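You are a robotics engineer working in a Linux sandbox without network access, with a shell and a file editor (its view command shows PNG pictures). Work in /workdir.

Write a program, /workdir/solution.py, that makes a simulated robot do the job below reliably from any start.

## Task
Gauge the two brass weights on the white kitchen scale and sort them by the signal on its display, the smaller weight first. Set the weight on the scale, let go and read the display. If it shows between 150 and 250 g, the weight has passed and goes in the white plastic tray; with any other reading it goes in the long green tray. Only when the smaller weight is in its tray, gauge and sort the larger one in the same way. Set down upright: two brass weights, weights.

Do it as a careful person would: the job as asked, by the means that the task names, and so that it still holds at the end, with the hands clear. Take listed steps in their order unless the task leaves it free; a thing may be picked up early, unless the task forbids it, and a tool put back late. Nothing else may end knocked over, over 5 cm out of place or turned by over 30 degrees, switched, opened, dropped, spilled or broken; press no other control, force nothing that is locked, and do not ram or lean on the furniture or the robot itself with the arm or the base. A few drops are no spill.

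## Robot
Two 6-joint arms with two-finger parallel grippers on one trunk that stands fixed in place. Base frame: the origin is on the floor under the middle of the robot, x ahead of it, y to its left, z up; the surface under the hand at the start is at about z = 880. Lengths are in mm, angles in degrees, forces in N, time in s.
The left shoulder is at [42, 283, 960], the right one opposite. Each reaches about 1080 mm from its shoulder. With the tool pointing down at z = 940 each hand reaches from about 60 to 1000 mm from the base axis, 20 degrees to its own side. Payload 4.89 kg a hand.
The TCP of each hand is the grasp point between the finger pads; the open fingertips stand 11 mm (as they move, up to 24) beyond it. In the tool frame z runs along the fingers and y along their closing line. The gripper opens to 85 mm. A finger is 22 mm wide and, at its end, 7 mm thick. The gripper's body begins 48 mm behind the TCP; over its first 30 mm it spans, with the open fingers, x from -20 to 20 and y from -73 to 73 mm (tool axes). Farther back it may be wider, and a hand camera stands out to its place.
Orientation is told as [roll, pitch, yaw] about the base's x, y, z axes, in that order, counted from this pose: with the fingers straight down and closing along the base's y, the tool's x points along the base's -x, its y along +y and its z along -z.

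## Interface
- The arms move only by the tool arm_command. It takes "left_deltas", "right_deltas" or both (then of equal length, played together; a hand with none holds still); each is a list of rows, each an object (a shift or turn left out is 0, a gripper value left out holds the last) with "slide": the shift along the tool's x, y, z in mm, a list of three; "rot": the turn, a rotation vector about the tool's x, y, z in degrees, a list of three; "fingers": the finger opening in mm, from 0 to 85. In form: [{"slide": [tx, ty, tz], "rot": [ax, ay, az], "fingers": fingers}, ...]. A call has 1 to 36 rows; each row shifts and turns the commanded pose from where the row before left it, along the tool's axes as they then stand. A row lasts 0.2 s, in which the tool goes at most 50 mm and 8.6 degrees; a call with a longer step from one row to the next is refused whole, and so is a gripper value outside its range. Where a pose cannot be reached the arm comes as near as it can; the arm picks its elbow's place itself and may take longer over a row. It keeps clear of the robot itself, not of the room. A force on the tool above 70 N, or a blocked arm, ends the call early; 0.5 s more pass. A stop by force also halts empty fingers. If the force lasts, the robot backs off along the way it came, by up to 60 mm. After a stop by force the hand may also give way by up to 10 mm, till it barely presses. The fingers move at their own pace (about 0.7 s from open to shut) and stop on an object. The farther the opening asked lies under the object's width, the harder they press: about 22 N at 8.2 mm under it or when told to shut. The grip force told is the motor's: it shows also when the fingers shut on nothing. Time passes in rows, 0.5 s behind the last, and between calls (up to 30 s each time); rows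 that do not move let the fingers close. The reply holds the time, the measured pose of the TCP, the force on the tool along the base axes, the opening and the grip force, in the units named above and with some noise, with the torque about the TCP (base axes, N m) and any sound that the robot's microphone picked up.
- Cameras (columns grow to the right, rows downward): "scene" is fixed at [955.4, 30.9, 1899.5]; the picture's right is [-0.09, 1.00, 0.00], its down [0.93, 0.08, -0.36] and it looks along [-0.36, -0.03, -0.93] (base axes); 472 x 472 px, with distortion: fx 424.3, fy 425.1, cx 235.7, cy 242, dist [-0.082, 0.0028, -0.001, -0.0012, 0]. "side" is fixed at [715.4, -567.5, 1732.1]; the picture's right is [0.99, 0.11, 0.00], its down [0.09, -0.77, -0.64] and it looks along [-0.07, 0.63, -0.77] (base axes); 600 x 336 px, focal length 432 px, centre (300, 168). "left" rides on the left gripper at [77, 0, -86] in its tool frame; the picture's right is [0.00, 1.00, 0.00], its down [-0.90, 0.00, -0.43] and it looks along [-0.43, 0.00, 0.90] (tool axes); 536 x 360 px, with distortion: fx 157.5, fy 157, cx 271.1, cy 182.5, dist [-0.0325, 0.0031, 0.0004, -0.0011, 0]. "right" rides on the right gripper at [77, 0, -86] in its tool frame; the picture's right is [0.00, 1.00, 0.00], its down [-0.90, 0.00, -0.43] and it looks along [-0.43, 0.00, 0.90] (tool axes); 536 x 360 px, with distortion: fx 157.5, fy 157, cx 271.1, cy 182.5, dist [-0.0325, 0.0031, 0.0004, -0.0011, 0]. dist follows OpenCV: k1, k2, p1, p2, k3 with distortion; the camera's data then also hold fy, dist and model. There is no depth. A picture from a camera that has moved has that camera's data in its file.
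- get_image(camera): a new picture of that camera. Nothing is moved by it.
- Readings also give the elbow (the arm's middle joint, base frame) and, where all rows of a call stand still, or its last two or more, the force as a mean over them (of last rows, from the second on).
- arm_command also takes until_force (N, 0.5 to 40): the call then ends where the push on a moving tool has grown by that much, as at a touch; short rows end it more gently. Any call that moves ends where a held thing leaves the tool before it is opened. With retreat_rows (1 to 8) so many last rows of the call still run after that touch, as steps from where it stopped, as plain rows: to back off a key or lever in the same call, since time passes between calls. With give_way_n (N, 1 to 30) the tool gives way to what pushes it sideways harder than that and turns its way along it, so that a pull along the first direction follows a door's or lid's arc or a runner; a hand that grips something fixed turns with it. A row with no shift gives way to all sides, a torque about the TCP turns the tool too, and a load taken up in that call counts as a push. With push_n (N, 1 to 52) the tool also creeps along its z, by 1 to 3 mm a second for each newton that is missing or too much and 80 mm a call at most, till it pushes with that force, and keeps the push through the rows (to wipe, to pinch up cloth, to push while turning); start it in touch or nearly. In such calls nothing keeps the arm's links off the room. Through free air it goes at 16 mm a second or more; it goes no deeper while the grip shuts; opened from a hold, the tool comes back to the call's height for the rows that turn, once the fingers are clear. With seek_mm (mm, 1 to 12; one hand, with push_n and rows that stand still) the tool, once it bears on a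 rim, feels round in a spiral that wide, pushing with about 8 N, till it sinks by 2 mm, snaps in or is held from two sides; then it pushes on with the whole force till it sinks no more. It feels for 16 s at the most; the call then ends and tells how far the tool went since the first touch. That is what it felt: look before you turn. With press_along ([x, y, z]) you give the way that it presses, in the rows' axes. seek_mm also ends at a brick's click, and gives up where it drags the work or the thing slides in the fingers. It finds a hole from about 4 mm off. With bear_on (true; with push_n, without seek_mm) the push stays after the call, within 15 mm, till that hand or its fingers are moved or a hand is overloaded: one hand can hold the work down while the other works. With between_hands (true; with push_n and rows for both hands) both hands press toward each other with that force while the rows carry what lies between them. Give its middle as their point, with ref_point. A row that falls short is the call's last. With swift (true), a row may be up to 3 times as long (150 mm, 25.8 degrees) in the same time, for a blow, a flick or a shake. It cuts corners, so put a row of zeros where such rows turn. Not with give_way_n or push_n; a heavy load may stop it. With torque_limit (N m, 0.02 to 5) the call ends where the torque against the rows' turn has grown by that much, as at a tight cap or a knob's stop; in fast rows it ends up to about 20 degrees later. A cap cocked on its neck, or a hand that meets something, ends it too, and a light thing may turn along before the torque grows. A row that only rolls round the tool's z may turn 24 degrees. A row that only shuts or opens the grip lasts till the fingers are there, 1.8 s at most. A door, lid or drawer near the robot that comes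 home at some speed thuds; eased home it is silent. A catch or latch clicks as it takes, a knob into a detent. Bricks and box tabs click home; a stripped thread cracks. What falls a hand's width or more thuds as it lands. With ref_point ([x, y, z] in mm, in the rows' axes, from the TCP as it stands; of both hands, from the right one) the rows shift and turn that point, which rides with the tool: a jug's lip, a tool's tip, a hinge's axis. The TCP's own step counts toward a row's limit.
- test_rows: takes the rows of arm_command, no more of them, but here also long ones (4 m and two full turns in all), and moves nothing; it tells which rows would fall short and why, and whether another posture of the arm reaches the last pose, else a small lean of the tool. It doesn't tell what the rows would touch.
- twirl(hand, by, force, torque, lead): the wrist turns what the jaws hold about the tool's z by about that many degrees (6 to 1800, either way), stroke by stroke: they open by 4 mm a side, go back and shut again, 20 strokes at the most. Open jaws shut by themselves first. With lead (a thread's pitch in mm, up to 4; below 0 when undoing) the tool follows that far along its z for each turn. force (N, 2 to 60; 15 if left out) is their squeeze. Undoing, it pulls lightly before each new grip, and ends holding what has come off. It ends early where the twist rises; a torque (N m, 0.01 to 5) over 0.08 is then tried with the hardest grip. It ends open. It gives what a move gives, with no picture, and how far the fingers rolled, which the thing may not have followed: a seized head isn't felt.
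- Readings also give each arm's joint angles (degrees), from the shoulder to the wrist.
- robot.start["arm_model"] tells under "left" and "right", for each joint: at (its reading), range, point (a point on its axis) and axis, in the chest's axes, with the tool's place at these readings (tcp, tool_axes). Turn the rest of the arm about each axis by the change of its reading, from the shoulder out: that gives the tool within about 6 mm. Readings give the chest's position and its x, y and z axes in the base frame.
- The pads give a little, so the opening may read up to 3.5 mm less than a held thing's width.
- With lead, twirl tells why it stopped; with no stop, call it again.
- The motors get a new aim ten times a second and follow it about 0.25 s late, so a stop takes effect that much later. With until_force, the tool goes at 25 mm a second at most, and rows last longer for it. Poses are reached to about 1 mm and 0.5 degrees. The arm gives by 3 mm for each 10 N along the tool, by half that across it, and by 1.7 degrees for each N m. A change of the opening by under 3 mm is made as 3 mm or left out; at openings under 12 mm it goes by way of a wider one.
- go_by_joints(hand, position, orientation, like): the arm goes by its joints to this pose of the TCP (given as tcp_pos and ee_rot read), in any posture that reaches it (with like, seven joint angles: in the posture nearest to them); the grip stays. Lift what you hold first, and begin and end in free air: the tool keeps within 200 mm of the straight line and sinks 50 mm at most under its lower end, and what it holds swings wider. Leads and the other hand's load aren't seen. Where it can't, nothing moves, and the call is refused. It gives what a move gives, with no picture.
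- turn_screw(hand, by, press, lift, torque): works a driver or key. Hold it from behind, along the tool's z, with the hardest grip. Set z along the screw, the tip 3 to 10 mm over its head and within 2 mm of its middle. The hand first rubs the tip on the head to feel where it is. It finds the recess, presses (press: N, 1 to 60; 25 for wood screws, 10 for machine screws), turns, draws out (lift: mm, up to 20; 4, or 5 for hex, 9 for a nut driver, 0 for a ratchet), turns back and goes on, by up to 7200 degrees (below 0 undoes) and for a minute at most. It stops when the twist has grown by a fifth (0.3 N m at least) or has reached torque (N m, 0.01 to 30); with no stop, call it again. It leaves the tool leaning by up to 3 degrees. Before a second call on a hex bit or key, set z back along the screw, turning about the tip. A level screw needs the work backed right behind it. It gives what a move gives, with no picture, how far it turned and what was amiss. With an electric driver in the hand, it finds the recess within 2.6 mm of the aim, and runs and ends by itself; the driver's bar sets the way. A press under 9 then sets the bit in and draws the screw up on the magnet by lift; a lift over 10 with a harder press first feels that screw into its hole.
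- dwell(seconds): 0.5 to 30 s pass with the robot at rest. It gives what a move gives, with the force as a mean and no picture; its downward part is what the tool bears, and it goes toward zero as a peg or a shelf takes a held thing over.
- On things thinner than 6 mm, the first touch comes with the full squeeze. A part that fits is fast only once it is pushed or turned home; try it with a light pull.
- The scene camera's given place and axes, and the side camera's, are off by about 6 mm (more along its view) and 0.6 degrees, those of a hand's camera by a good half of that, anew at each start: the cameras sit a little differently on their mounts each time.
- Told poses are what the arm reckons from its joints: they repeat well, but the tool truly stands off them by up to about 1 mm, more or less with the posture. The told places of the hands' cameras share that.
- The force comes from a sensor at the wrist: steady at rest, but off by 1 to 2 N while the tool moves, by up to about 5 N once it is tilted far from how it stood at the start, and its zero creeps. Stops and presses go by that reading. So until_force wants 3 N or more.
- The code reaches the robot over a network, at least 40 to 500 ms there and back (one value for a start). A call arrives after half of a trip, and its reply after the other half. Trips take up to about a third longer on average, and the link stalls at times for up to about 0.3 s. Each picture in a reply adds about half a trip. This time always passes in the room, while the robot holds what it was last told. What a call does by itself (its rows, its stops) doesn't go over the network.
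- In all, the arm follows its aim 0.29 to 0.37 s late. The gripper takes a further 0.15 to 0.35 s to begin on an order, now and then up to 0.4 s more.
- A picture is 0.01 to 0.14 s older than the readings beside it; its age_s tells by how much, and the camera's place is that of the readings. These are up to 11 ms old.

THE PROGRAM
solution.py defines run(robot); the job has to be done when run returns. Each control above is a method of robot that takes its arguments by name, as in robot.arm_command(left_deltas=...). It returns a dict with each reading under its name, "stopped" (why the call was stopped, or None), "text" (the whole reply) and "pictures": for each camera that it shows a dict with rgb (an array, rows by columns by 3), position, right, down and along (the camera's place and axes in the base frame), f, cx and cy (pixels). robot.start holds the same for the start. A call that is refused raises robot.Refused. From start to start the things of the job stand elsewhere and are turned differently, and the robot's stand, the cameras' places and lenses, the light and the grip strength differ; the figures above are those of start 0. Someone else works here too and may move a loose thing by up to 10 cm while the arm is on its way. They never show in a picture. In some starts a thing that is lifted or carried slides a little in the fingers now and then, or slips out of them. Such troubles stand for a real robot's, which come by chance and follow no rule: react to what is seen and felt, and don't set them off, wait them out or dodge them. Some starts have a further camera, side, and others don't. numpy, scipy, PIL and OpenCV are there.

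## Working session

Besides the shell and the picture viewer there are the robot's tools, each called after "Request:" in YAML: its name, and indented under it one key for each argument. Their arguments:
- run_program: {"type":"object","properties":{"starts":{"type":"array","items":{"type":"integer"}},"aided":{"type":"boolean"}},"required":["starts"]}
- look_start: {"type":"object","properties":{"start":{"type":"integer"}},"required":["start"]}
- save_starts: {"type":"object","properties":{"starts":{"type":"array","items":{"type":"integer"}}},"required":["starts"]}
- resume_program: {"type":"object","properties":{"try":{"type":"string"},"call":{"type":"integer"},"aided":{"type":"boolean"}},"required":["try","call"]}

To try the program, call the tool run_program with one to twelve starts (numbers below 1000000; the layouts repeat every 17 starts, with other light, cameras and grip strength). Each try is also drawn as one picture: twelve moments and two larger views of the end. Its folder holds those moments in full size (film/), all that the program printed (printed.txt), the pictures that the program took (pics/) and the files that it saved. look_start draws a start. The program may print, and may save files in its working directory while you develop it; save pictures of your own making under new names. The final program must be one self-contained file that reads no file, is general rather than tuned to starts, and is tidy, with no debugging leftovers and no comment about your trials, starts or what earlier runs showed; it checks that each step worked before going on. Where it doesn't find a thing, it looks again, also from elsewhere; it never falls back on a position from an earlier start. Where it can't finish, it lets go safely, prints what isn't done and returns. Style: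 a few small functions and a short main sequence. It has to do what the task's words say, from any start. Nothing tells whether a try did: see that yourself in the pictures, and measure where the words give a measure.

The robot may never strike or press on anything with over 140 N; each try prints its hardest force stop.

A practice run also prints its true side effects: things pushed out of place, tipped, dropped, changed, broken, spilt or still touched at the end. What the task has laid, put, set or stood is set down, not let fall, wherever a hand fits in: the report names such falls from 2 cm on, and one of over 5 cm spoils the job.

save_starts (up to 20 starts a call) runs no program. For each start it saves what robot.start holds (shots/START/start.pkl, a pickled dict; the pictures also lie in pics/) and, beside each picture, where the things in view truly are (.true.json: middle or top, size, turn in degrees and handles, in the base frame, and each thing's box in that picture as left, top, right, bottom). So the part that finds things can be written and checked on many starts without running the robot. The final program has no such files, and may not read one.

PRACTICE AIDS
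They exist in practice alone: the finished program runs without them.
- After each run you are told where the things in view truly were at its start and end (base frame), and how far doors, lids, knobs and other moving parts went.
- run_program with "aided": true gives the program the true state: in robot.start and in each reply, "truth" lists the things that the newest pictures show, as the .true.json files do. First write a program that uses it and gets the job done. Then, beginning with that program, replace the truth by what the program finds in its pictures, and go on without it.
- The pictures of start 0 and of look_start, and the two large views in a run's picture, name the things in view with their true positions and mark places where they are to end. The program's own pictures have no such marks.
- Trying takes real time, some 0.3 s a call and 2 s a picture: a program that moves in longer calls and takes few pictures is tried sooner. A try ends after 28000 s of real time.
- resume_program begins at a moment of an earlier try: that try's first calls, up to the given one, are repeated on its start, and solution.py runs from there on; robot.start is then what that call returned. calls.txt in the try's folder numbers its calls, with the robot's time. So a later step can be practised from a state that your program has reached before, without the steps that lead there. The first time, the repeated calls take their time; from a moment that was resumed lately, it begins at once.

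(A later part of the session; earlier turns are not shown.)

View /workdir/dev/m1.png

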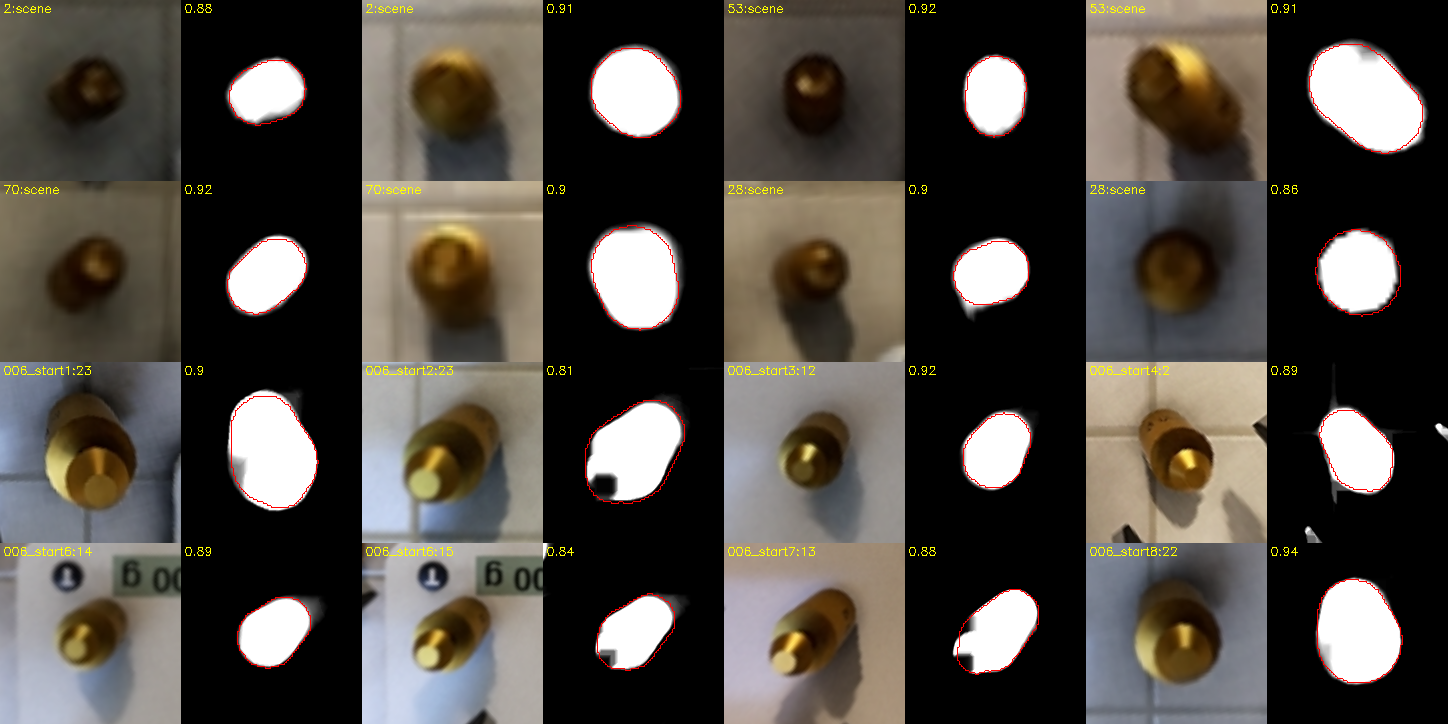

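```bash
cd /workdir; ls; ls dev; cat dev/see.py
```

```text
dev
pics
runs
shots
solution.py
start0
base.py
collect.py
ls.py
m1.png
m2.png
mf.py
mont.py
see.py
t1.py
t2.py
t3.py
t4.py
t_box.py
t_box2.py
t_w.py
util.py
from collections import namedtuple

import cv2
import numpy as np
from scipy.spatial.transform import Rotation

COUNTER = 880.0
UP = np.array([0.0, 0.0, 1.0])

Box = namedtuple("Box", "name length width height floor")
SCALE = Box("kitchen scale", 220, 170, 18, 18)
WHITE = Box("white tray", 200, 140, 40, 4)
GREEN = Box("green tray", 300, 150, 14, 4)
PAN_X, PANEL_X, BUTTON_Y = 18, -86, -55
PANEL = (24, 61)

Weight = namedtuple("Weight", "name width height")
SMALL = Weight("smaller weight", 31, 45)
LARGE = Weight("larger weight", 42, 61)
# Outline of a weight's body and knob: (radius / width, level / height).
PROFILE = (((0.5, 0), (0.5, 0.64), (0.19, 0.71)), ((0.19, 0.79), (0.3, 0.885), (0.145, 1)))

Place = namedtuple("Place", "at yaw score")
Stance = namedtuple("Stance", "middle axis score")


def turn(yaw):
    return Rotation.from_euler("z", yaw, degrees=True).as_matrix()


def ramp(value, low, high):
    return np.clip((value - low) / (high - low), 0, 1)


def outside(x, y, length, width, corner=0):
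    """Signed distance to the outline of a centred rectangle with round corners."""
    dx, dy = np.abs(x) - length / 2 + corner, np.abs(y) - width / 2 + corner
    return np.hypot(np.maximum(dx, 0), np.maximum(dy, 0)) + np.minimum(np.maximum(dx, dy), 0) - corner


class View:
    """A picture with its camera model and its white-balanced colour maps."""

    def __init__(self, picture, on_hand=False):
        self.eye = np.array(picture["position"], float)
        self.axes = np.array([picture[k] for k in ("right", "down", "along")], float)
        self.focal = np.array([picture["f"], picture.get("fy", picture["f"])])
        self.centre = np.array([picture["cx"], picture["cy"]])
        self.dist = np.array(picture.get("dist", np.zeros(5)), float)
        self.grey = picture["rgb"].astype(np.float32).mean(2)
        log = np.log(cv2.GaussianBlur(picture["rgb"].astype(np.float32), (0, 0), 0.6) + 4)
        self.light = log.mean(2)
        bright = self.light >= np.percentile(self.light, 65)
        log -= np.median((log - self.light[..., None])[bright], 0)
        red, yellow = log[..., 0] - log[..., 1], log[..., 1] - log[..., 2]
        self.green = ramp(yellow - 1.5 * red, 0.12, 0.28) * ramp(red, 0.12, 0.04)
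        self.warmth = red + yellow
        self.golden = ramp(red, -0.01, 0.05) * ramp(np.exp(log[..., 0]) - np.exp(log[..., 2]), 4, 10)
        self.clear = np.ones_like(red)
        if on_hand:
            hidden = (self.light < np.median(self.light[bright]) - 1.5) | (self.warmth * self.golden > 0.9)
            hidden[:int(self.centre[1]) - 5] = False
            self.clear[cv2.dilate(np.uint8(hidden), np.ones((7, 7))) > 0] = 0

    def project(self, points):
        local = (points - self.eye) @ self.axes.T
        flat = np.clip(local[..., :2] / np.maximum(local[..., 2:], 1), -2.5, 2.5)
        x, y = flat[..., 0], flat[..., 1]
        k1, k2, p1, p2, k3 = self.dist
        r = x * x + y * y
        gain = 1 + r * (k1 + r * (k2 + r * k3))
        bent = [x * gain + 2 * p1 * x * y + p2 * (r + 2 * x * x), y * gain + 2 * p2 * x * y + p1 * (r + 2 * y * y)]
        return np.stack(bent, -1) * self.focal + self.centre

    def sample(self, layer, points, border=cv2.BORDER_CONSTANT):
        pixels = self.project(points).astype(np.float32)
        return cv2.remap(layer.astype(np.float32), pixels, None, cv2.INTER_LINEAR, borderMode=border)

    def brass(self, points, step):
        """How much each of a grid of points looks like brass: golden, and warmer than its surroundings."""
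        warmth = self.sample(self.warmth, points)
        around = cv2.medianBlur(np.uint8(np.clip(warmth * 100 + 100, 0, 255)), 2 * round(60 / step) + 1) / 100 - 1
        brass = ramp(warmth - around, 0.12, 0.4) * self.sample(self.golden, points)
        return cv2.morphologyEx(brass, cv2.MORPH_CLOSE, np.ones((2 * round(3 / step) + 1,) * 2))


def grid(centre, half_x, half_y, step):
    x, y = (np.arange(-(half // step), half // step + 1) * step for half in (half_x, half_y))
    return np.stack(np.broadcast_arrays(x[:, None], y[None, :], 0.0), -1) + centre


def correlate(layer, pattern):
    return cv2.matchTemplate(np.float32(layer), np.float32(pattern), cv2.TM_CCORR)


def peak(score):
    return np.array(np.unravel_index(score.argmax(), score.shape))


def box_pattern(box, x, y, step):
    """How a box looks from above, as weights on the maps of edges, of green and of what is in sight."""
    def filled(distance):
        return ramp(distance, step / 2, -step / 2)

    def edge(distance):
        return filled(distance) / np.hypot(*np.gradient(filled(distance))).sum()

    def band(low, distance, high):
        strip = filled(distance - high) - filled(distance - low)
        return strip / strip.sum()

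    rim = outside(x, y, box.length, box.width, 16)
    if box is WHITE:
        edges, green = edge(rim + 6) - 0.35 * edge(rim - 2), -0.5 * band(-99, rim, -14)
    elif box is GREEN:
        edges, green = 0.5 * edge(rim), 0.7 * (band(-20, rim, 0) - band(2, rim, 20))
    else:
        panel = outside(x - PANEL_X, y, *PANEL)
        button = np.hypot(x - PANEL_X, y - BUTTON_Y) - 9
        edges = 0.2 * edge(panel) + 0.25 * edge(button) - 0.35 * edge(rim + 1)
        green = 0.4 * (band(-99, panel, 0) - band(2, panel, 18) - band(-99, rim, -8))
    return edges, green, -0.4 * band(-8, rim, 2)


def match_box(view, box, centre, reach, step, avoid=None):
    """Best place of a box within reach of centre, by matching its pattern in a view from above."""
    size = np.hypot(box.length, box.width) / 2 + 20
    points = grid([*centre[:2], COUNTER + box.height], reach[0] + size, reach[1] + size, step)
    seen = cv2.erode(view.sample(view.clear, points), np.ones((3, 3)))
    light = cv2.morphologyEx(view.sample(view.light, points), cv2.MORPH_CLOSE, np.ones((3, 3) if box is WHITE else (1, 1)))
    slope = np.array(np.gradient(cv2.GaussianBlur(light, (0, 0), 0.7), step))
    slope *= seen / np.sqrt((slope ** 2).sum(0) + 0.025 ** 2)
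    edges = np.gradient(slope[0], axis=0) + np.gradient(slope[1], axis=1)
    layers = edges, view.sample(view.green, points) * seen, seen
    patch = grid(np.zeros(3), size, size, step)
    best = Place(None, 0, -np.inf)
    for yaw in np.arange(0, 360 if box is SCALE else 180, 2.5):
        local = patch @ turn(yaw)
        score = sum(map(correlate, layers, box_pattern(box, local[..., 0], local[..., 1], step)))
        if avoid is not None:
            k = len(patch) // 2; score[np.linalg.norm(points[k:-k, k:-k, :2] - avoid, axis=2) < 45] = -1
        if score.max() > best.score:
            best = Place(points[tuple(peak(score) + len(patch) // 2)] - box.height * UP, yaw, float(score.max()))
    return best


def silhouette(eye, weight, middle, axis, half):
    """A weight's shape as seen from eye, cast on the level plane through its middle, a pixel a millimetre."""
    angles = np.linspace(0, 2 * np.pi, 24, endpoint=False)
    ring = np.column_stack([np.cos(angles), np.sin(angles)]) @ np.linalg.svd(axis[None])[2][1:]
    shape = np.zeros((2 * half + 1,) * 2, np.uint8)
    for part in PROFILE:
        rays = np.vstack([middle + axis * weight.height * (level - 0.5) + ring * (weight.width * radius - 1)
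                          for radius, level in part]) - eye
        cast = (eye - middle + rays * (middle[2] - eye[2]) / rays[:, 2:])[:, 1::-1] + half
        cv2.fillConvexPoly(shape, cv2.convexHull(np.int32(cast * 16)), 1, shift=4)
    return shape


def fit_weight(view, weight, spot, axes):
    """Slides a weight's silhouette over the brass around spot, for each of these axes; the score is their overlap."""
    middle = spot + UP * (weight.height if axes[0][2] else weight.width) / 2
    for slack in (20, 4):
        points = grid(middle, 60 + slack, 60 + slack, 1)
        brass = view.brass(points, 1)
        fits = []
        for axis in axes:
            shape = silhouette(view.eye, weight, middle, axis, 60)
            halo = cv2.dilate(shape, np.ones((21, 21))) - shape
            score = correlate(brass, shape) / (shape.sum() + correlate(brass, halo))
            fits.append(Stance(points[tuple(peak(score) + 60)], axis, float(score.max())))
        best = max(fits, key=lambda fit: fit.score)
        middle = best.middle
    return best


def match_weight(view, weight, centre, reach, level_at):
    """The brass things within reach of centre, each fitted as this weight standing or lying; best first."""
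    points = grid([*centre[:2], COUNTER + weight.height / 2], *reach, 3)
    brass = cv2.GaussianBlur(view.brass(points, 3), (0, 0), 3.5)
    found = []
    for spot in points[(brass > 0.35) & (brass == cv2.dilate(brass, np.ones((13, 13))))][:25]:
        ray = spot - view.eye
        spot = spot + ray * (level_at(spot) - COUNTER) / ray[2]
        spot[2] = level_at(spot)
        standing = fit_weight(view, weight, spot, [UP])
        lying = fit_weight(view, weight, spot, [turn(yaw)[:, 0] for yaw in range(0, 360, 10)])
        found.append((standing, lying))
    return sorted(found, key=lambda s: -max(s[0].score, s[1].score))
```

```bash
cd /workdir; cat dev/base.py; cat dev/util.py; cat dev/collect.py
```

```text
import numpy as np, cv2, pickle
from scipy.spatial.transform import Rotation as Rot
R0=np.diag([-1.,1,-1])
def ori(yaw=0,tilt=0): return Rot.from_euler('xyz',[0,-tilt,yaw],degrees=True).as_matrix()@R0
class Rig:
    def __init__(s,robot): s.r=robot; s.now=robot.start; s.truth={}; s.note(robot.start)
    def note(s,rep):
        if 'left_tcp_pos' in rep: s.now=rep
        tr=rep.get('truth')
        if tr:
            if isinstance(tr,dict): tr=tr.get('things',tr)
            for t in tr:
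                s.truth[t['name']+('' if 'centre' in t else ' top')]=t
        return rep
    def pose(s,h): return np.array(s.now[h+'_tcp_pos']),Rot.from_euler('xyz',s.now[h+'_ee_rot'],degrees=True).as_matrix()@R0
    def rows(s,h,p,R,step=40,fingers=None):
        p0,Ra=s.pose(h); R=Ra if R is None else R
        rv=Rot.from_matrix(Ra.T@R).as_rotvec()
        n=max(1,int(np.ceil(max(np.linalg.norm(p-p0)/step,np.degrees(np.linalg.norm(rv))/7))))
        out=[]
        for k in range(n):
            Rk=Ra@Rot.from_rotvec(rv*k/n).as_matrix()
            row={'slide':(Rk.T@(p-p0)/n).tolist(),'rot':np.degrees(rv/n).tolist()}
            if fingers is not None: row['fingers']=fingers
            out.append(row)
        return out
    def go(s,h,p,R=None,step=40,fingers=None,**kw):
        p=np.array(p,float)
        rep=s.note(s.r.arm_command(**{h+'_deltas':s.rows(h,p,R,step,fingers)},**kw))
        if rep['stopped'] and 'changed by' not in rep['stopped']: print('go',h,p.round(1),'->',rep[h+'_tcp_pos'],rep[h+'_ee_rot'],'F',rep[h+'_wrist_force'],'w',rep[h+'_grip_width'],rep[h+'_finger_force'],'stop',rep['stopped'],'t',rep['time_s'],list(rep.get('pictures',{})))
        return rep
    def grip(s,h,w):
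        rep=s.note(s.r.arm_command(**{h+'_deltas':[{'fingers':w}]}))

        return rep
    def pic(s,c):
        rep=s.note(s.r.get_image(camera=c)); return rep['pictures'][c]
import json,cv2,numpy as np,pickle
def load(stem):
    p=json.load(open(stem+'.json'))
    for k in('position','right','down','along','dist'):
        if k in p: p[k]=np.array(p[k],float)
    p['rgb']=cv2.imread(stem+'.png')[:,:,::-1].copy(); return p
def project(p,X):
    d=np.asarray(X,float)-p['position']; z=np.maximum(d@p['along'],1e-3); x=d@p['right']/z; y=d@p['down']/z
    k1,k2,p1,p2,k3=p.get('dist',np.zeros(5)); r=x*x+y*y; g=1+r*(k1+r*(k2+r*k3))
    return np.stack([p['cx']+p['f']*(x*g+2*p1*x*y+p2*(r+2*x*x)),p['cy']+p.get('fy',p['f'])*(y*g+p1*(r+2*y*y)+2*p2*x*y)],-1)
def rect(p,o,u,v,w,h,res):
    a=(np.arange(int(w/res))+.5)*res-w/2; b=(np.arange(int(h/res))+.5)*res-h/2
    X=np.array(o,float)+a[None,:,None]*np.array(u,float)+b[:,None,None]*np.array(v,float)
    m=project(p,X).astype(np.float32); return cv2.remap(p['rgb'],m[...,0],m[...,1],cv2.INTER_CUBIC)
def truth(i):
    T={}
    for c in('scene','left','right','side'):
        try: t=json.load(open(f'shots/{i}/pics/000_{c}.true.json'))['things']
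        except FileNotFoundError: continue
        for a in t: T[a['name']+('' if 'centre' in a else ' top')]=a
    return T
def start(i): return pickle.load(open(f'shots/{i}/start.pkl','rb'))
import glob
def logs(pattern='runs/006_start*'):
    for d in sorted(glob.glob(pattern)):
        try: L=pickle.load(open(d+'/log.pkl','rb'))
        except FileNotFoundError: continue
        for k,e in enumerate(L): e['id']=f"{d.split('/')[-1]}:{k}"; yield e
def shots(cams=('scene',),ids=None):
    for i in ids or sorted(int(p.split('/')[1]) for p in glob.glob('shots/*')):
        s=start(i);T=truth(i)
        for c in cams:
            if c in s['pictures']: yield dict(id=f'{i}:{c}',cam=c,pic=s['pictures'][c],truth=T,tag='start',now=s)
def sheet(ims,cols,path):
    H=max(i.shape[0] for i in ims);W=max(i.shape[1] for i in ims)
    o=np.zeros(((len(ims)+cols-1)//cols*H,cols*W,3),np.uint8)
    for k,im in enumerate(ims):
        r,c=divmod(k,cols);o[r*H:r*H+im.shape[0],c*W:c*W+im.shape[1]]=im if im.ndim==3 else im[...,None]
    cv2.imwrite(path,o[:,:,::-1])
def label(im,t):
    im=np.ascontiguousarray(im).copy(); cv2.putText(im,str(t),(3,12),0,0.4,(255,255,0),1); return im
import numpy as np, cv2, pickle
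from scipy.spatial.transform import Rotation as Rot
R0=np.diag([-1.,1,-1])
def ori(yaw=0,tilt=0): return Rot.from_euler('xyz',[0,-tilt,yaw],degrees=True).as_matrix()@R0
class Rig:
    def __init__(s,robot): s.r=robot; s.now=robot.start; s.truth={}; s.note(robot.start)
    def note(s,rep):
        if 'left_tcp_pos' in rep: s.now=rep
        tr=rep.get('truth')
        if tr:
            if isinstance(tr,dict): tr=tr.get('things',tr)
            for t in tr:
                s.truth[t['name']+('' if 'centre' in t else ' top')]=t
        return rep
    def pose(s,h): return np.array(s.now[h+'_tcp_pos']),Rot.from_euler('xyz',s.now[h+'_ee_rot'],degrees=True).as_matrix()@R0
    def rows(s,h,p,R,step=40,fingers=None):
        p0,Ra=s.pose(h); R=Ra if R is None else R
        rv=Rot.from_matrix(Ra.T@R).as_rotvec()
        n=max(1,int(np.ceil(max(np.linalg.norm(p-p0)/step,np.degrees(np.linalg.norm(rv))/7))))
        out=[]
        for k in range(n):
            Rk=Ra@Rot.from_rotvec(rv*k/n).as_matrix()
            row={'slide':(Rk.T@(p-p0)/n).tolist(),'rot':np.degrees(rv/n).tolist()}
            if fingers is not None: row['fingers']=fingers
            out.append(row)
        return out
    def go(s,h,p,R=None,step=40,fingers=None,**kw):
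        p=np.array(p,float)
        rep=s.note(s.r.arm_command(**{h+'_deltas':s.rows(h,p,R,step,fingers)},**kw))
        print('go',h,p.round(1),'->',rep[h+'_tcp_pos'],rep[h+'_ee_rot'],'F',rep[h+'_wrist_force'],'w',rep[h+'_grip_width'],rep[h+'_finger_force'],'stop',rep['stopped'],'t',rep['time_s'],list(rep.get('pictures',{})))
        return rep
    def grip(s,h,w):
        rep=s.note(s.r.arm_command(**{h+'_deltas':[{'fingers':w}]}))
        print('grip',h,w,'F',rep[h+'_wrist_force'],'w',rep[h+'_grip_width'],rep[h+'_finger_force'],'stop',rep['stopped'],'t',rep['time_s'])
        return rep
    def pic(s,c):
        rep=s.note(s.r.get_image(camera=c)); return rep['pictures'][c]
BASE={'left':np.array([60,420.]),'right':np.array([60,-420.])}
PARK={'left':[380,400,1150],'right':[380,-400,1150]}
def radial(h,p): d=np.array(p[:2])-BASE[h]; return np.degrees(np.arctan2(d[1],d[0]))
def dist(h,p): return np.linalg.norm(np.array(p[:2])-BASE[h])
def run(robot):
    g=Rig(robot); T=g.truth; log=[]; last={}
    def pic(c,tag):
        p=g.pic(c)
        for k,v in T.items():
            cur=v.get('centre',v.get('top'))
            if k in last and np.linalg.norm(np.subtract(cur,last[k]))>4 and 'weight' not in k: print('MOVED',k,last[k],cur,v.get('yaw'),tag)
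            last[k]=cur
        log.append(dict(tag=tag,cam=c,pic=p,truth=pickle.loads(pickle.dumps(T)),now={k:v for k,v in g.now.items() if k not in('pictures','truth','text')}))
        return p
    def spot(target,h):
        if target=='scale': return np.array(T['kitchen scale pan top']['top'])
        if target=='tub': return np.array(T['tablet tub top']['top'])
        t=T['sponge dish top']; a=np.radians(t['yaw']); u=np.array([np.cos(a),np.sin(a),0]); v=np.array([-u[1],u[0],0])
        return min((np.array(t['top'])+s*u+q*v for s in(-70,0,70) for q in (-12,0,12)),key=lambda p:dist(h,p))
    def foot(name):
        c=np.array(T[name]['centre']); c[2]=T[name]['foot_top_z'][0]; return c
    try:
        for h in PARK: g.go(h,PARK[h],ori(),step=45)
        pic('scene','survey')
        active=None
        for name,dest,D,zg in (('two hundred gram weight','tub',31,25),('five hundred gram weight','tray',42,28)):
          for target in('scale',dest):
            for attempt in range(3):
                c=foot(name)
                if T[name]['tilt']>20: print('LYING',T[name]); pic('scene','lying'); return
                h=min(PARK,key=lambda h:max(dist(h,c),dist(h,spot(target,h))))
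                tilt=float(np.clip((max(dist(h,c),dist(h,spot(target,h)))-840)/4.2,0,28))
                if active and active!=h:
                    p=g.pose(active)[0]; g.go(active,[p[0],p[1],1030]); g.go(active,PARK[active],ori(),step=45)
                active=h
                for k in range(3):
                    c=foot(name); g.go(h,c+[0,0,130],ori(radial(h,c),tilt),fingers=85); pic(h,'hover1 '+name)
                    if np.linalg.norm(foot(name)-c)<5:
                        g.go(h,c+[0,0,D*1.45+28],ori(radial(h,c),tilt),fingers=D+30); pic(h,'hover2 '+name)
                        if np.linalg.norm(foot(name)-c)<5: break
                    print('MOVED',name,c,foot(name))
                g.go(h,c+[0,0,zg],None,step=12); pic(h,'around '+name)
                if np.linalg.norm(foot(name)-c)>5: print('MOVED late',name,c,foot(name))
                g.grip(h,0); pic(h,'gripped '+name)
                zc=880+zg+(55 if target=='tub' else 38)
                g.go(h,[c[0],c[1],zc],None,step=15); pic(h,'lifted '+name)
                def held(tag):
                    p,R=g.pose(h); print('  held',tag,(np.array(T[name]['centre'])-p).round(1),T[name]['tilt'],g.now[h+'_grip_width'])
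                    return g.now[h+'_grip_width']>D-6
                ok=held('lift')
                for k in range(3):
                    if not ok: break
                    s=spot(target,h); rep=g.go(h,[s[0],s[1],zc],ori(radial(h,s),tilt),step=25); pic(h,'over '+target); pic('scene','over '+target)
                    ok=held('carry')
                    if np.linalg.norm(spot(target,h)-s)<5: break
                if ok:
                    g.go(h,s+[0,0,zg+14],None,step=12); pic(h,'low '+target); ok=held('low')
                if ok:
                    g.go(h,s+[0,0,zg-8],None,step=1.5,until_force=3+D/31); ok=held('down')
                    g.grip(h,D+26); pic(h,'released '+target)
                else: print('SLIPPED',rep['text'][:300]); robot.dwell(seconds=1.5)
                p=g.pose(h)[0]; g.go(h,[p[0],p[1],p[2]+70],None,fingers=D+30); pic(h,'placed '+target); print('  now',T[name])
                if not ok: pic('scene','slipped'); print('  now',T[name]); continue
                if target=='scale':
                    g.go(h,s+[-15,0,90],ori(0,0 if dist(h,s)<860 else 12),fingers=85); pic(h,'read '+name)
                break
        p=g.pose(active)[0]; g.go(active,[p[0]-60,p[1],1030]); g.go(active,PARK[active],ori(),step=45); pic('scene','end')
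    finally:
        pickle.dump(log,open('log.pkl','wb'))
```

```bash
cd /workdir; cat dev/t_box2.py; echo ------; cat dev/t_w.py; echo -----; cat dev/t4.py; echo ----; cat dev/t3.py; echo; cat dev/mf.py; ls runs; cat solution.py | tail -60
```

```text
import sys,time; sys.path.insert(0,'dev')
from t_box import *
from multiprocessing import Pool
cv2.setNumThreads(1)
mode=sys.argv[1]
def one(e):
    out=[]; v=View(e['pic'],e['cam'] in('left','right'))
    for box,tag in((SCALE,'scale'),(WHITE,'tub'),(GREEN,'tray')):
        c,_=tr(e['truth'],box)
        if mode=='scene': args=([760,0],(330,520),3)
        elif tag in e['tag']: args=(c+[20,-15],(130,130),2.5)
        else: continue
        b=match_box(v,box,*args); f=match_box(v,box,*args,avoid=c); d,a=err(b,e['truth'],box)
        out.append((box.name,e['id']+' '+e['tag'],b.score,f.score,d,a,f.at[:2]-c))
    return out
src=list(shots())+[e for e in logs() if e['tag']=='survey'] if mode=='scene' else [e for e in logs(sys.argv[2] if len(sys.argv)>2 else 'runs/006*') if e['cam']!='scene' and e['tag'].split()[0] in('over','low','placed')]
with Pool(2) as p: R=sum(p.map(one,src),[])
for box in(SCALE,WHITE,GREEN):
    r=[x for x in R if x[0]==box.name]; A=np.array([x[2:6] for x in r])
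    print(box.name,len(A),'score',np.percentile(A[:,0],[0,5,25,50,100]).round(2),'false',np.percentile(A[:,1],[50,95,100]).round(2),'d',np.percentile(A[:,2],[50,90,100]).round(),'a',np.percentile(A[:,3],[50,90,100]))
    for x in sorted(r,key=lambda x:x[2]-x[3])[:7]: print('   ',x[1],np.round(x[2:6],2),x[6].round())
------
import sys,time; sys.path.insert(0,'dev')
from t_box import *
from base import Rot,R0
from multiprocessing import Pool
cv2.setNumThreads(1)
NAME={SMALL:'two hundred gram weight',LARGE:'five hundred gram weight'}
def leveler(T):
    P=[(b,*tr(T,b)) for b in(SCALE,WHITE,GREEN)]
    def f(p):
        for b,c,yaw in P:
            l=np.append(p[:2]-c,0)@turn(yaw)
            if outside(l[0],l[1],b.length,b.width)<0: return COUNTER+b.floor
        return COUNTER
    return f
def one(e):
    hand=e['cam']!='scene'; v=View(e['pic'],hand); out=[]
    for w in NAME:
        if hand and NAME[w] not in e['tag']: continue
        c=np.array(e['truth'][NAME[w]]['centre']); args=(c,(130,130)) if hand else ([760,0],(360,560))
        F=match_weight(v,w,*args,leveler(e['truth'])); O=match_weight(v,SMALL if w is LARGE else LARGE,c,(40,40),leveler(e['truth']))
        t=[f for f in F if np.linalg.norm(f[0].middle[:2]-c[:2])<35]; f=[max(f[0].score,f[1].score) for f in F if min(np.linalg.norm(f[0].middle[:2]-e["truth"][n]["centre"][:2]) for n in NAME.values())>=35]
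        if not t: out.append((w.name,e['id'],e['tag'],0,0,max(f,default=0),0,0,0)); continue
        d=t[0][0].middle-c
        if hand: d=turn(e['now'][e['cam']+'_ee_rot'][2]).T@d
        out.append((w.name,e['id'],e['tag'][:6]+e['cam'],t[0][0].score,t[0][1].score,max(f,default=0),max([max(a.score,b.score) for a,b in O],default=0),d[0],d[1]))
    return out
if __name__=='__main__':
  for name,src in(('scene',list(shots())),('hand',[e for e in logs() if e['tag'].startswith('hover')])):
    t0=time.time()
    with Pool(2) as p: R=sum(p.map(one,src),[])
    for w in NAME:
        r=[x for x in R if x[0]==w.name];A=np.array([x[3:] for x in r]); pc=lambda a:np.percentile(a,[0,5,50,95,100]).round(2)
        print(name,w.name,len(r),'up',pc(A[:,0]),'up-lie',pc(A[:,0]-A[:,1]),'false',pc(A[:,2]),'other size',pc(A[:,3]))
        for x in sorted(r,key=lambda x:x[3]-max(x[5],x[6]))[:5]: print('    ',x[1:3],np.round(x[3:],2))
    if name=="hand" and len(sys.argv)>1:
        D={}
        for x in R: D.setdefault((x[1].split(':')[0],x[2][6:]),[]).append(f"{x[2][5]}{x[0][0]}({x[7]:.0f},{x[8]:.0f})")
        for k,v in D.items(): print(k,*v)
    print(time.time()-t0)
-----
import sys; sys.path.insert(0,'dev')
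from t_w import *
ims=[]
src=[(e,w) for e in shots(ids=[2,53,70,28]) for w in NAME]+[(e,w) for e in logs() for w in NAME if e['id'] in('006_start6:14','006_start6:15','006_start8:22','006_start2:23','006_start7:13','006_start3:12','006_start1:23','006_start4:2') and NAME[w] in e['tag']]
for e,w in src:
    v=View(e['pic'],e['cam']!='scene'); c=np.array(e['truth'][NAME[w]]['centre']); f=fit_weight(v,w,c-UP*w.height/2,[UP])
    pts=grid(f.middle,45,45,0.5); im=np.dstack([v.sample(e['pic']['rgb'][...,k],pts) for k in range(3)]).astype(np.uint8)
    m=(np.dstack([v.brass(grid(f.middle,80,80,.5),.5)[70:-70,70:-70]]*3)*255).astype(np.uint8)
    s=cv2.resize(silhouette(v.eye,w,f.middle,UP,45),(181,181),interpolation=cv2.INTER_NEAREST); cs,_=cv2.findContours(s,cv2.RETR_EXTERNAL,cv2.CHAIN_APPROX_NONE)
    cv2.drawContours(m,cs,-1,(255,0,0),1); ims+=[label(im,e['id']),label(m,round(f.score,2))]
sheet(ims,8,'dev/m1.png')
----
import sys,time,itertools; sys.path.insert(0,'dev')
from t_box import *
from multiprocessing import Pool
cv2.setNumThreads(1)
VAR=[(cl,eps,wo,wp,wg) for cl in(1,3,4) for eps in(0.012,0.03) for wo in(0,0.2,0.4) for wp in(0,0.6,1.2) for wg in (0.5,)]
def one(e):
    hand=e['cam']!='scene'; v=View(e['pic'],hand); c,_=tr(e['truth'],WHITE); step=2.5 if hand else 3
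    size=147; ctr,reach=(c+[20,-15],(130,130)) if hand else ([760,0],(330,520))
    pts=grid([*ctr,920],reach[0]+size,reach[1]+size,step); seen=cv2.erode(v.sample(v.clear,pts),np.ones((3,3)))
    L0=v.sample(v.light,pts,cv2.BORDER_REPLICATE); G=v.sample(v.green,pts)*seen
    def sl(L,eps):
        s=np.array(np.gradient(cv2.GaussianBlur(L,(0,0),0.7),step)); return s*seen/np.sqrt((s**2).sum(0)+eps**2)
    fl={}
    for cl in(1,3,4):
        L=cv2.morphologyEx(L0,cv2.MORPH_CLOSE,np.ones((3,3))) if cl==3 else cv2.morphologyEx(L0,cv2.MORPH_CLOSE,cv2.getStructuringElement(cv2.MORPH_ELLIPSE,(5,5))) if cl==4 else L0
        for eps in(0.012,0.03):
            s=sl(L,eps); fl[cl,eps]=np.float32(np.gradient(s[0],axis=0)+np.gradient(s[1],axis=1))
    busy=np.float32((sl(L0,0.02)**2).sum(0))
    patch=grid(np.zeros(3),size,size,step); k=len(patch)//2; near=np.linalg.norm(pts[k:-k,k:-k,:2]-c,axis=2); T=np.full(len(VAR),-9.);F=T.copy()
    for yaw in np.arange(0,180,3.):
        l=patch@turn(yaw); rim=outside(l[...,0],l[...,1],200,140,16)
        f=lambda d:ramp(d,step/2,-step/2); ed=lambda d:np.float32(f(d)/np.hypot(*np.gradient(f(d))).sum()); mt=lambda a,b:cv2.matchTemplate(a,b,cv2.TM_CCORR)
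        I={q:(mt(a,ed(rim+6)),mt(a,ed(rim-2))) for q,a in fl.items()}; inn=np.float32(f(rim+14)/f(rim+14).sum()); B=mt(busy,inn); g=mt(np.float32(G),inn)
        for j,(cl,eps,wo,wp,wg) in enumerate(VAR):
            s=I[cl,eps][0]-wo*I[cl,eps][1]-wp*B-wg*g; T[j]=max(T[j],s[near<28].max()); F[j]=max(F[j],s[near>45].max())
    return e['id'],T,F
for name,src in(('scene',[e for e in shots() if e['id'].split(':')[0] not in('27','39','55','61')]),('hand',[e for e in logs() if e['cam']!='scene' and e['tag'] in('over tub','placed tub')])):
    with Pool(2) as p: R=p.map(one,src)
    T=np.array([r[1] for r in R]);F=np.array([r[2] for r in R]); M=T-F
    for j in np.argsort(-np.sort(M,0)[:4].mean(0))[:8]: print(name,VAR[j],'worst',np.sort(M[:,j])[:4].round(2),'med',np.median(M[:,j]).round(2),'T',np.percentile(T[:,j],[0,5,50]).round(2),'F',np.percentile(F[:,j],[50,100]).round(2),[R[i][0] for i in np.argsort(M[:,j])[:3]])

import sys,cv2,numpy as np,os
out,cols,sc=sys.argv[1],int(sys.argv[2]),float(sys.argv[3]); ims=[]
for f in sys.argv[4:]:
    im=cv2.imread(f); im=cv2.resize(im,None,fx=sc,fy=sc,interpolation=cv2.INTER_AREA if sc<1 else cv2.INTER_CUBIC)
    cv2.putText(im,os.path.basename(f)[:-4],(5,16),0,0.5,(0,255,255),1); ims.append(im)
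H=max(i.shape[0] for i in ims);W=max(i.shape[1] for i in ims)
o=np.zeros(((len(ims)+cols-1)//cols*H,cols*W,3),np.uint8)
for k,im in enumerate(ims):
    r,c=divmod(k,cols);o[r*H:r*H+im.shape[0],c*W:c*W+im.shape[1]]=im
cv2.imwrite(out,o)
002_start0
006_start1
006_start2
006_start3
006_start4
006_start5
006_start6
006_start7
006_start8
007_start2
import numpy as np, cv2, pickle
from scipy.spatial.transform import Rotation as Rot
R0=np.diag([-1.,1,-1])
def ori(yaw=0,tilt=0): return Rot.from_euler('xyz',[0,-tilt,yaw],degrees=True).as_matrix()@R0
class Rig:
    def __init__(s,robot): s.r=robot; s.now=robot.start; s.truth={}; s.note(robot.start)
    def note(s,rep):
        if 'left_tcp_pos' in rep: s.now=rep
        tr=rep.get('truth')
        if tr:
            if isinstance(tr,dict): tr=tr.get('things',tr)
            for t in tr:
                s.truth[t['name']+('' if 'centre' in t else ' top')]=t
        return rep
    def pose(s,h): return np.array(s.now[h+'_tcp_pos']),Rot.from_euler('xyz',s.now[h+'_ee_rot'],degrees=True).as_matrix()@R0
    def rows(s,h,p,R,step=40,fingers=None):
        p0,Ra=s.pose(h); R=Ra if R is None else R
        rv=Rot.from_matrix(Ra.T@R).as_rotvec()
        n=max(1,int(np.ceil(max(np.linalg.norm(p-p0)/step,np.degrees(np.linalg.norm(rv))/7))))
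        out=[]
        for k in range(n):
            Rk=Ra@Rot.from_rotvec(rv*k/n).as_matrix()
            row={'slide':(Rk.T@(p-p0)/n).tolist(),'rot':np.degrees(rv/n).tolist()}
            if fingers is not None: row['fingers']=fingers
            out.append(row)
        return out
    def go(s,h,p,R=None,step=40,fingers=None,**kw):
        p=np.array(p,float)
        rep=s.note(s.r.arm_command(**{h+'_deltas':s.rows(h,p,R,step,fingers)},**kw))
        if rep['stopped'] and 'changed by' not in rep['stopped']: print('go',h,p.round(1),'->',rep[h+'_tcp_pos'],rep[h+'_ee_rot'],'F',rep[h+'_wrist_force'],'w',rep[h+'_grip_width'],rep[h+'_finger_force'],'stop',rep['stopped'],'t',rep['time_s'],list(rep.get('pictures',{})))
        return rep
    def grip(s,h,w):
        rep=s.note(s.r.arm_command(**{h+'_deltas':[{'fingers':w}]}))

        return rep
    def pic(s,c):
        rep=s.note(s.r.get_image(camera=c)); return rep['pictures'][c]
def run(robot):
    g=Rig(robot); T=g.truth
    g.go('left',[380,400,1150],ori())
    h='right'; name='five hundred gram weight'; D=42; zg=28
    A=np.array([*T[name]['centre'][:2],880.]); B=A+[140,-130,0]; A=A+[10,-40,0]
    for k in range(9):
        g.go(h,np.array(T[name]['centre'])+[0,0,110],ori(),fingers=85); g.pic(h)
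        if T[name]['tilt']>20: print('LYING',T[name]); break
        c=np.array([*T[name]['centre'][:2],880.])
        g.go(h,c+[0,0,95],ori(),fingers=D+26)
        g.go(h,c+[0,0,zg],None,step=15); g.grip(h,0)
        s=(B,A)[k%2]; out=[]
        for tag,p,st in(('lift',c+[0,0,zg+80],15),('carry',s+[0,0,zg+80],15),('low',s+[0,0,zg+30],15)):
            rep=g.go(h,p,None,step=st); g.pic(h)
            out.append(f"{tag} {(np.array(T[name]['centre'])-g.pose(h)[0]).round(0)} {T[name]['tilt']} {g.now[h+'_grip_width']}")
            if rep['stopped']: robot.dwell(seconds=1.5); g.pic(h); out.append(str(T[name])); break
        else: g.go(h,s+[0,0,zg-8],None,step=2,until_force=4)
        print(k,g.now['time_s'],*out); g.grip(h,D+26); g.go(h,g.pose(h)[0]+[0,0,70])
    g.go(h,[400,-400,1150],ori())
```

View /workdir/start0/pics/000_scene.png

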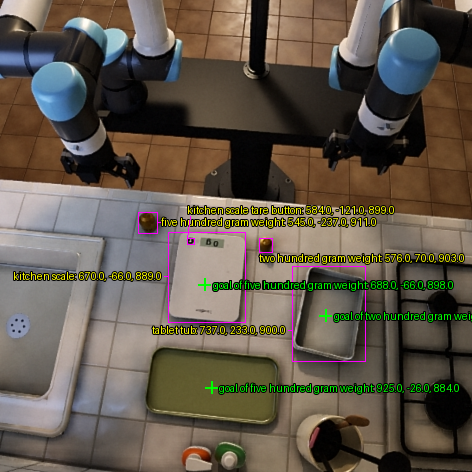

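```bash
cd /workdir; cat dev/t_box.py; time python dev/t_box2.py scene; time python dev/t_box2.py hand
```

```text
import sys,time; sys.path.insert(0,'dev')
from util import *
from see import *
def tr(T,box):
    if box is SCALE:
        t=T['kitchen scale pan top']; yaw=t['yaw']+90; return np.array(t['top'][:2])-turn(yaw)[:2,0]*18,yaw
    t=T['tablet tub top' if box is WHITE else 'sponge dish top']; return np.array(t['top'][:2]),t['yaw']
def err(b,T,box):
    c,yaw=tr(T,box); m=360 if box is SCALE else 180
    return np.linalg.norm(b.at[:2]-c),abs((b.yaw-yaw+m/2)%m-m/2)
if __name__=='__main__':
    t0=time.time(); res={b.name:[] for b in(SCALE,WHITE,GREEN)}
    for e in shots():
        v=View(e['pic'])
        for box in(SCALE,WHITE,GREEN):
            b=match_box(v,box,[760,0],(330,520),3); d,a=err(b,e['truth'],box); res[box.name].append((b.score,d,a))
            if d>27 or a>7: print(e['id'],box.name,round(b.score,2),d.round(),a,b.at)
    for k,r in res.items():
        r=np.array(r); print(k,'score',np.percentile(r[:,0],[0,5,25,50,100]).round(2),'d',np.percentile(r[:,1],[50,90,100]).round(),'a',np.percentile(r[:,2],[50,90,100]))
    print(time.time()-t0)
kitchen scale 85 score [0.22 0.41 0.46 0.51 0.62] false [0.15 0.23 0.28] d [  9.  17. 490.] a [ 0.  0. 55.]
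    4:scene start [2.2000e-01 2.2000e-01 4.8968e+02 5.5000e+01] [455. 181.]
    61:scene start [ 0.35  0.16 12.17  0.  ] [155. 741.]
    006_start4:0 survey [ 0.42  0.22 10.05  0.  ] [455. 181.]
    27:scene start [0.45 0.21 3.16 0.  ] [ 62. 675.]
    10:scene start [0.5  0.26 3.16 0.  ] [470. 126.]
    56:scene start [ 0.41  0.15 20.59  0.  ] [470. 105.]
    72:scene start [ 0.53  0.28 22.56  0.  ] [452. 205.]
white tray 85 score [0.06 0.13 0.34 0.42 0.62] false [0.12 0.17 0.21] d [ 10.  20. 591.] a [ 0.5  2.  88.5]
    39:scene start [9.0000e-02 9.0000e-02 1.7447e+02 8.4500e+01] [158.  74.]
    72:scene start [6.0000e-02 6.0000e-02 4.6374e+02 6.1500e+01] [ 449. -116.]
    74:scene start [7.0000e-02 7.0000e-02 5.9104e+02 2.3000e+01] [ 477. -349.]
    27:scene start [0.08 0.08 7.28 2.5 ] [149. 226.]
    23:scene start [ 0.12  0.08 12.65  2.  ] [ 81. 206.]
    40:scene start [ 0.18  0.12 18.03  0.5 ] [297. 203.]
    55:scene start [ 0.16  0.09 31.06 88.5 ] [359. 337.]
green tray 85 score [0.19 0.35 0.43 0.48 0.59] false [0.1  0.15 0.18] d [11. 20. 28.] a [0.5 1.5 2.5]
    74:scene start [0.19 0.05 1.41 0.5 ] [ 73. 454.]
    23:scene start [0.25 0.04 5.39 0.5 ] [-209.  592.]
    36:scene start [ 0.36  0.1  12.53  1.  ] [86. 84.]
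    32:scene start [0.33 0.05 4.12 1.5 ] [-113.  514.]
    35:scene start [0.34 0.06 9.22 0.  ] [-195.  574.]
    44:scene start [ 0.33  0.05 22.09  1.  ] [ 82. 454.]
    53:scene start [ 0.47  0.15 27.89  1.  ] [-7. 45.]
kitchen scale 51 score [0.42 0.42 0.48 0.56 0.6 ] false [0.09 0.14 0.18] d [ 6. 10. 10.] a [0.  1.5 2.5]
    006_start2:10 placed scale [0.42 0.14 7.07 0.  ] [ 85. -88.]
    006_start4:31 low scale [0.42 0.09 5.59 0.  ] [  -8. -128.]
    006_start2:8 low scale [0.46 0.13 7.91 2.5 ] [-110.  115.]
    006_start4:8 low scale [0.43 0.09 5.59 0.  ] [  -8. -128.]
    006_start2:6 over scale [0.47 0.12 7.91 2.5 ] [-110.  115.]
    006_start4:29 over scale [0.43 0.08 5.59 0.  ] [  -8. -128.]
    006_start4:6 over scale [0.44 0.09 5.59 0.  ] [ -18. -138.]
white tray 24 score [0.15 0.16 0.23 0.27 0.35] false [0.09 0.14 0.17] d [5. 8. 8.] a [0.5  1.35 1.5 ]
    006_start7:19 low tub [0.2  0.14 2.5  0.  ] [-38.  25.]
    006_start2:21 placed tub [0.16 0.08 5.   0.  ] [48. 98.]
    006_start3:19 low tub [0.15 0.07 7.07 1.  ] [15. 42.]
    006_start6:21 low tub [0.19 0.09 3.54 0.5 ] [-92. -35.]
    006_start7:17 over tub [0.29 0.17 2.5  0.  ] [-50.  -2.]
    006_start8:21 placed tub [0.25 0.12 0.   1.  ] [-88. 105.]
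    006_start8:17 over tub [0.28 0.14 0.   1.  ] [-95.  98.]
green tray 24 score [0.11 0.19 0.24 0.28 0.4 ] false [0.11 0.16 0.17] d [ 8. 11. 13.] a [1.   3.35 5.  ]
    006_start2:51 low tray [ 0.11  0.1  11.18  3.5 ] [ 5. 52.]
    006_start3:40 low tray [0.2  0.15 7.5  5.  ] [75. 72.]
    006_start2:49 over tray [0.19 0.11 5.59 1.  ] [10. 48.]
    006_start3:38 over tray [0.21 0.13 7.5  5.  ] [75. 72.]
    006_start3:42 placed tray [0.26 0.17 2.5  2.5 ] [75. 72.]
    006_start8:40 low tray [0.22 0.11 3.54 0.5 ] [ 62. -82.]
    006_start4:42 low tray [ 0.26  0.14 11.18  0.  ] [80. 60.]
real	2m56.832s
user	5m31.570s
sys	0m0.947s

real	1m8.483s
user	2m7.157s
sys	0m0.329s
```

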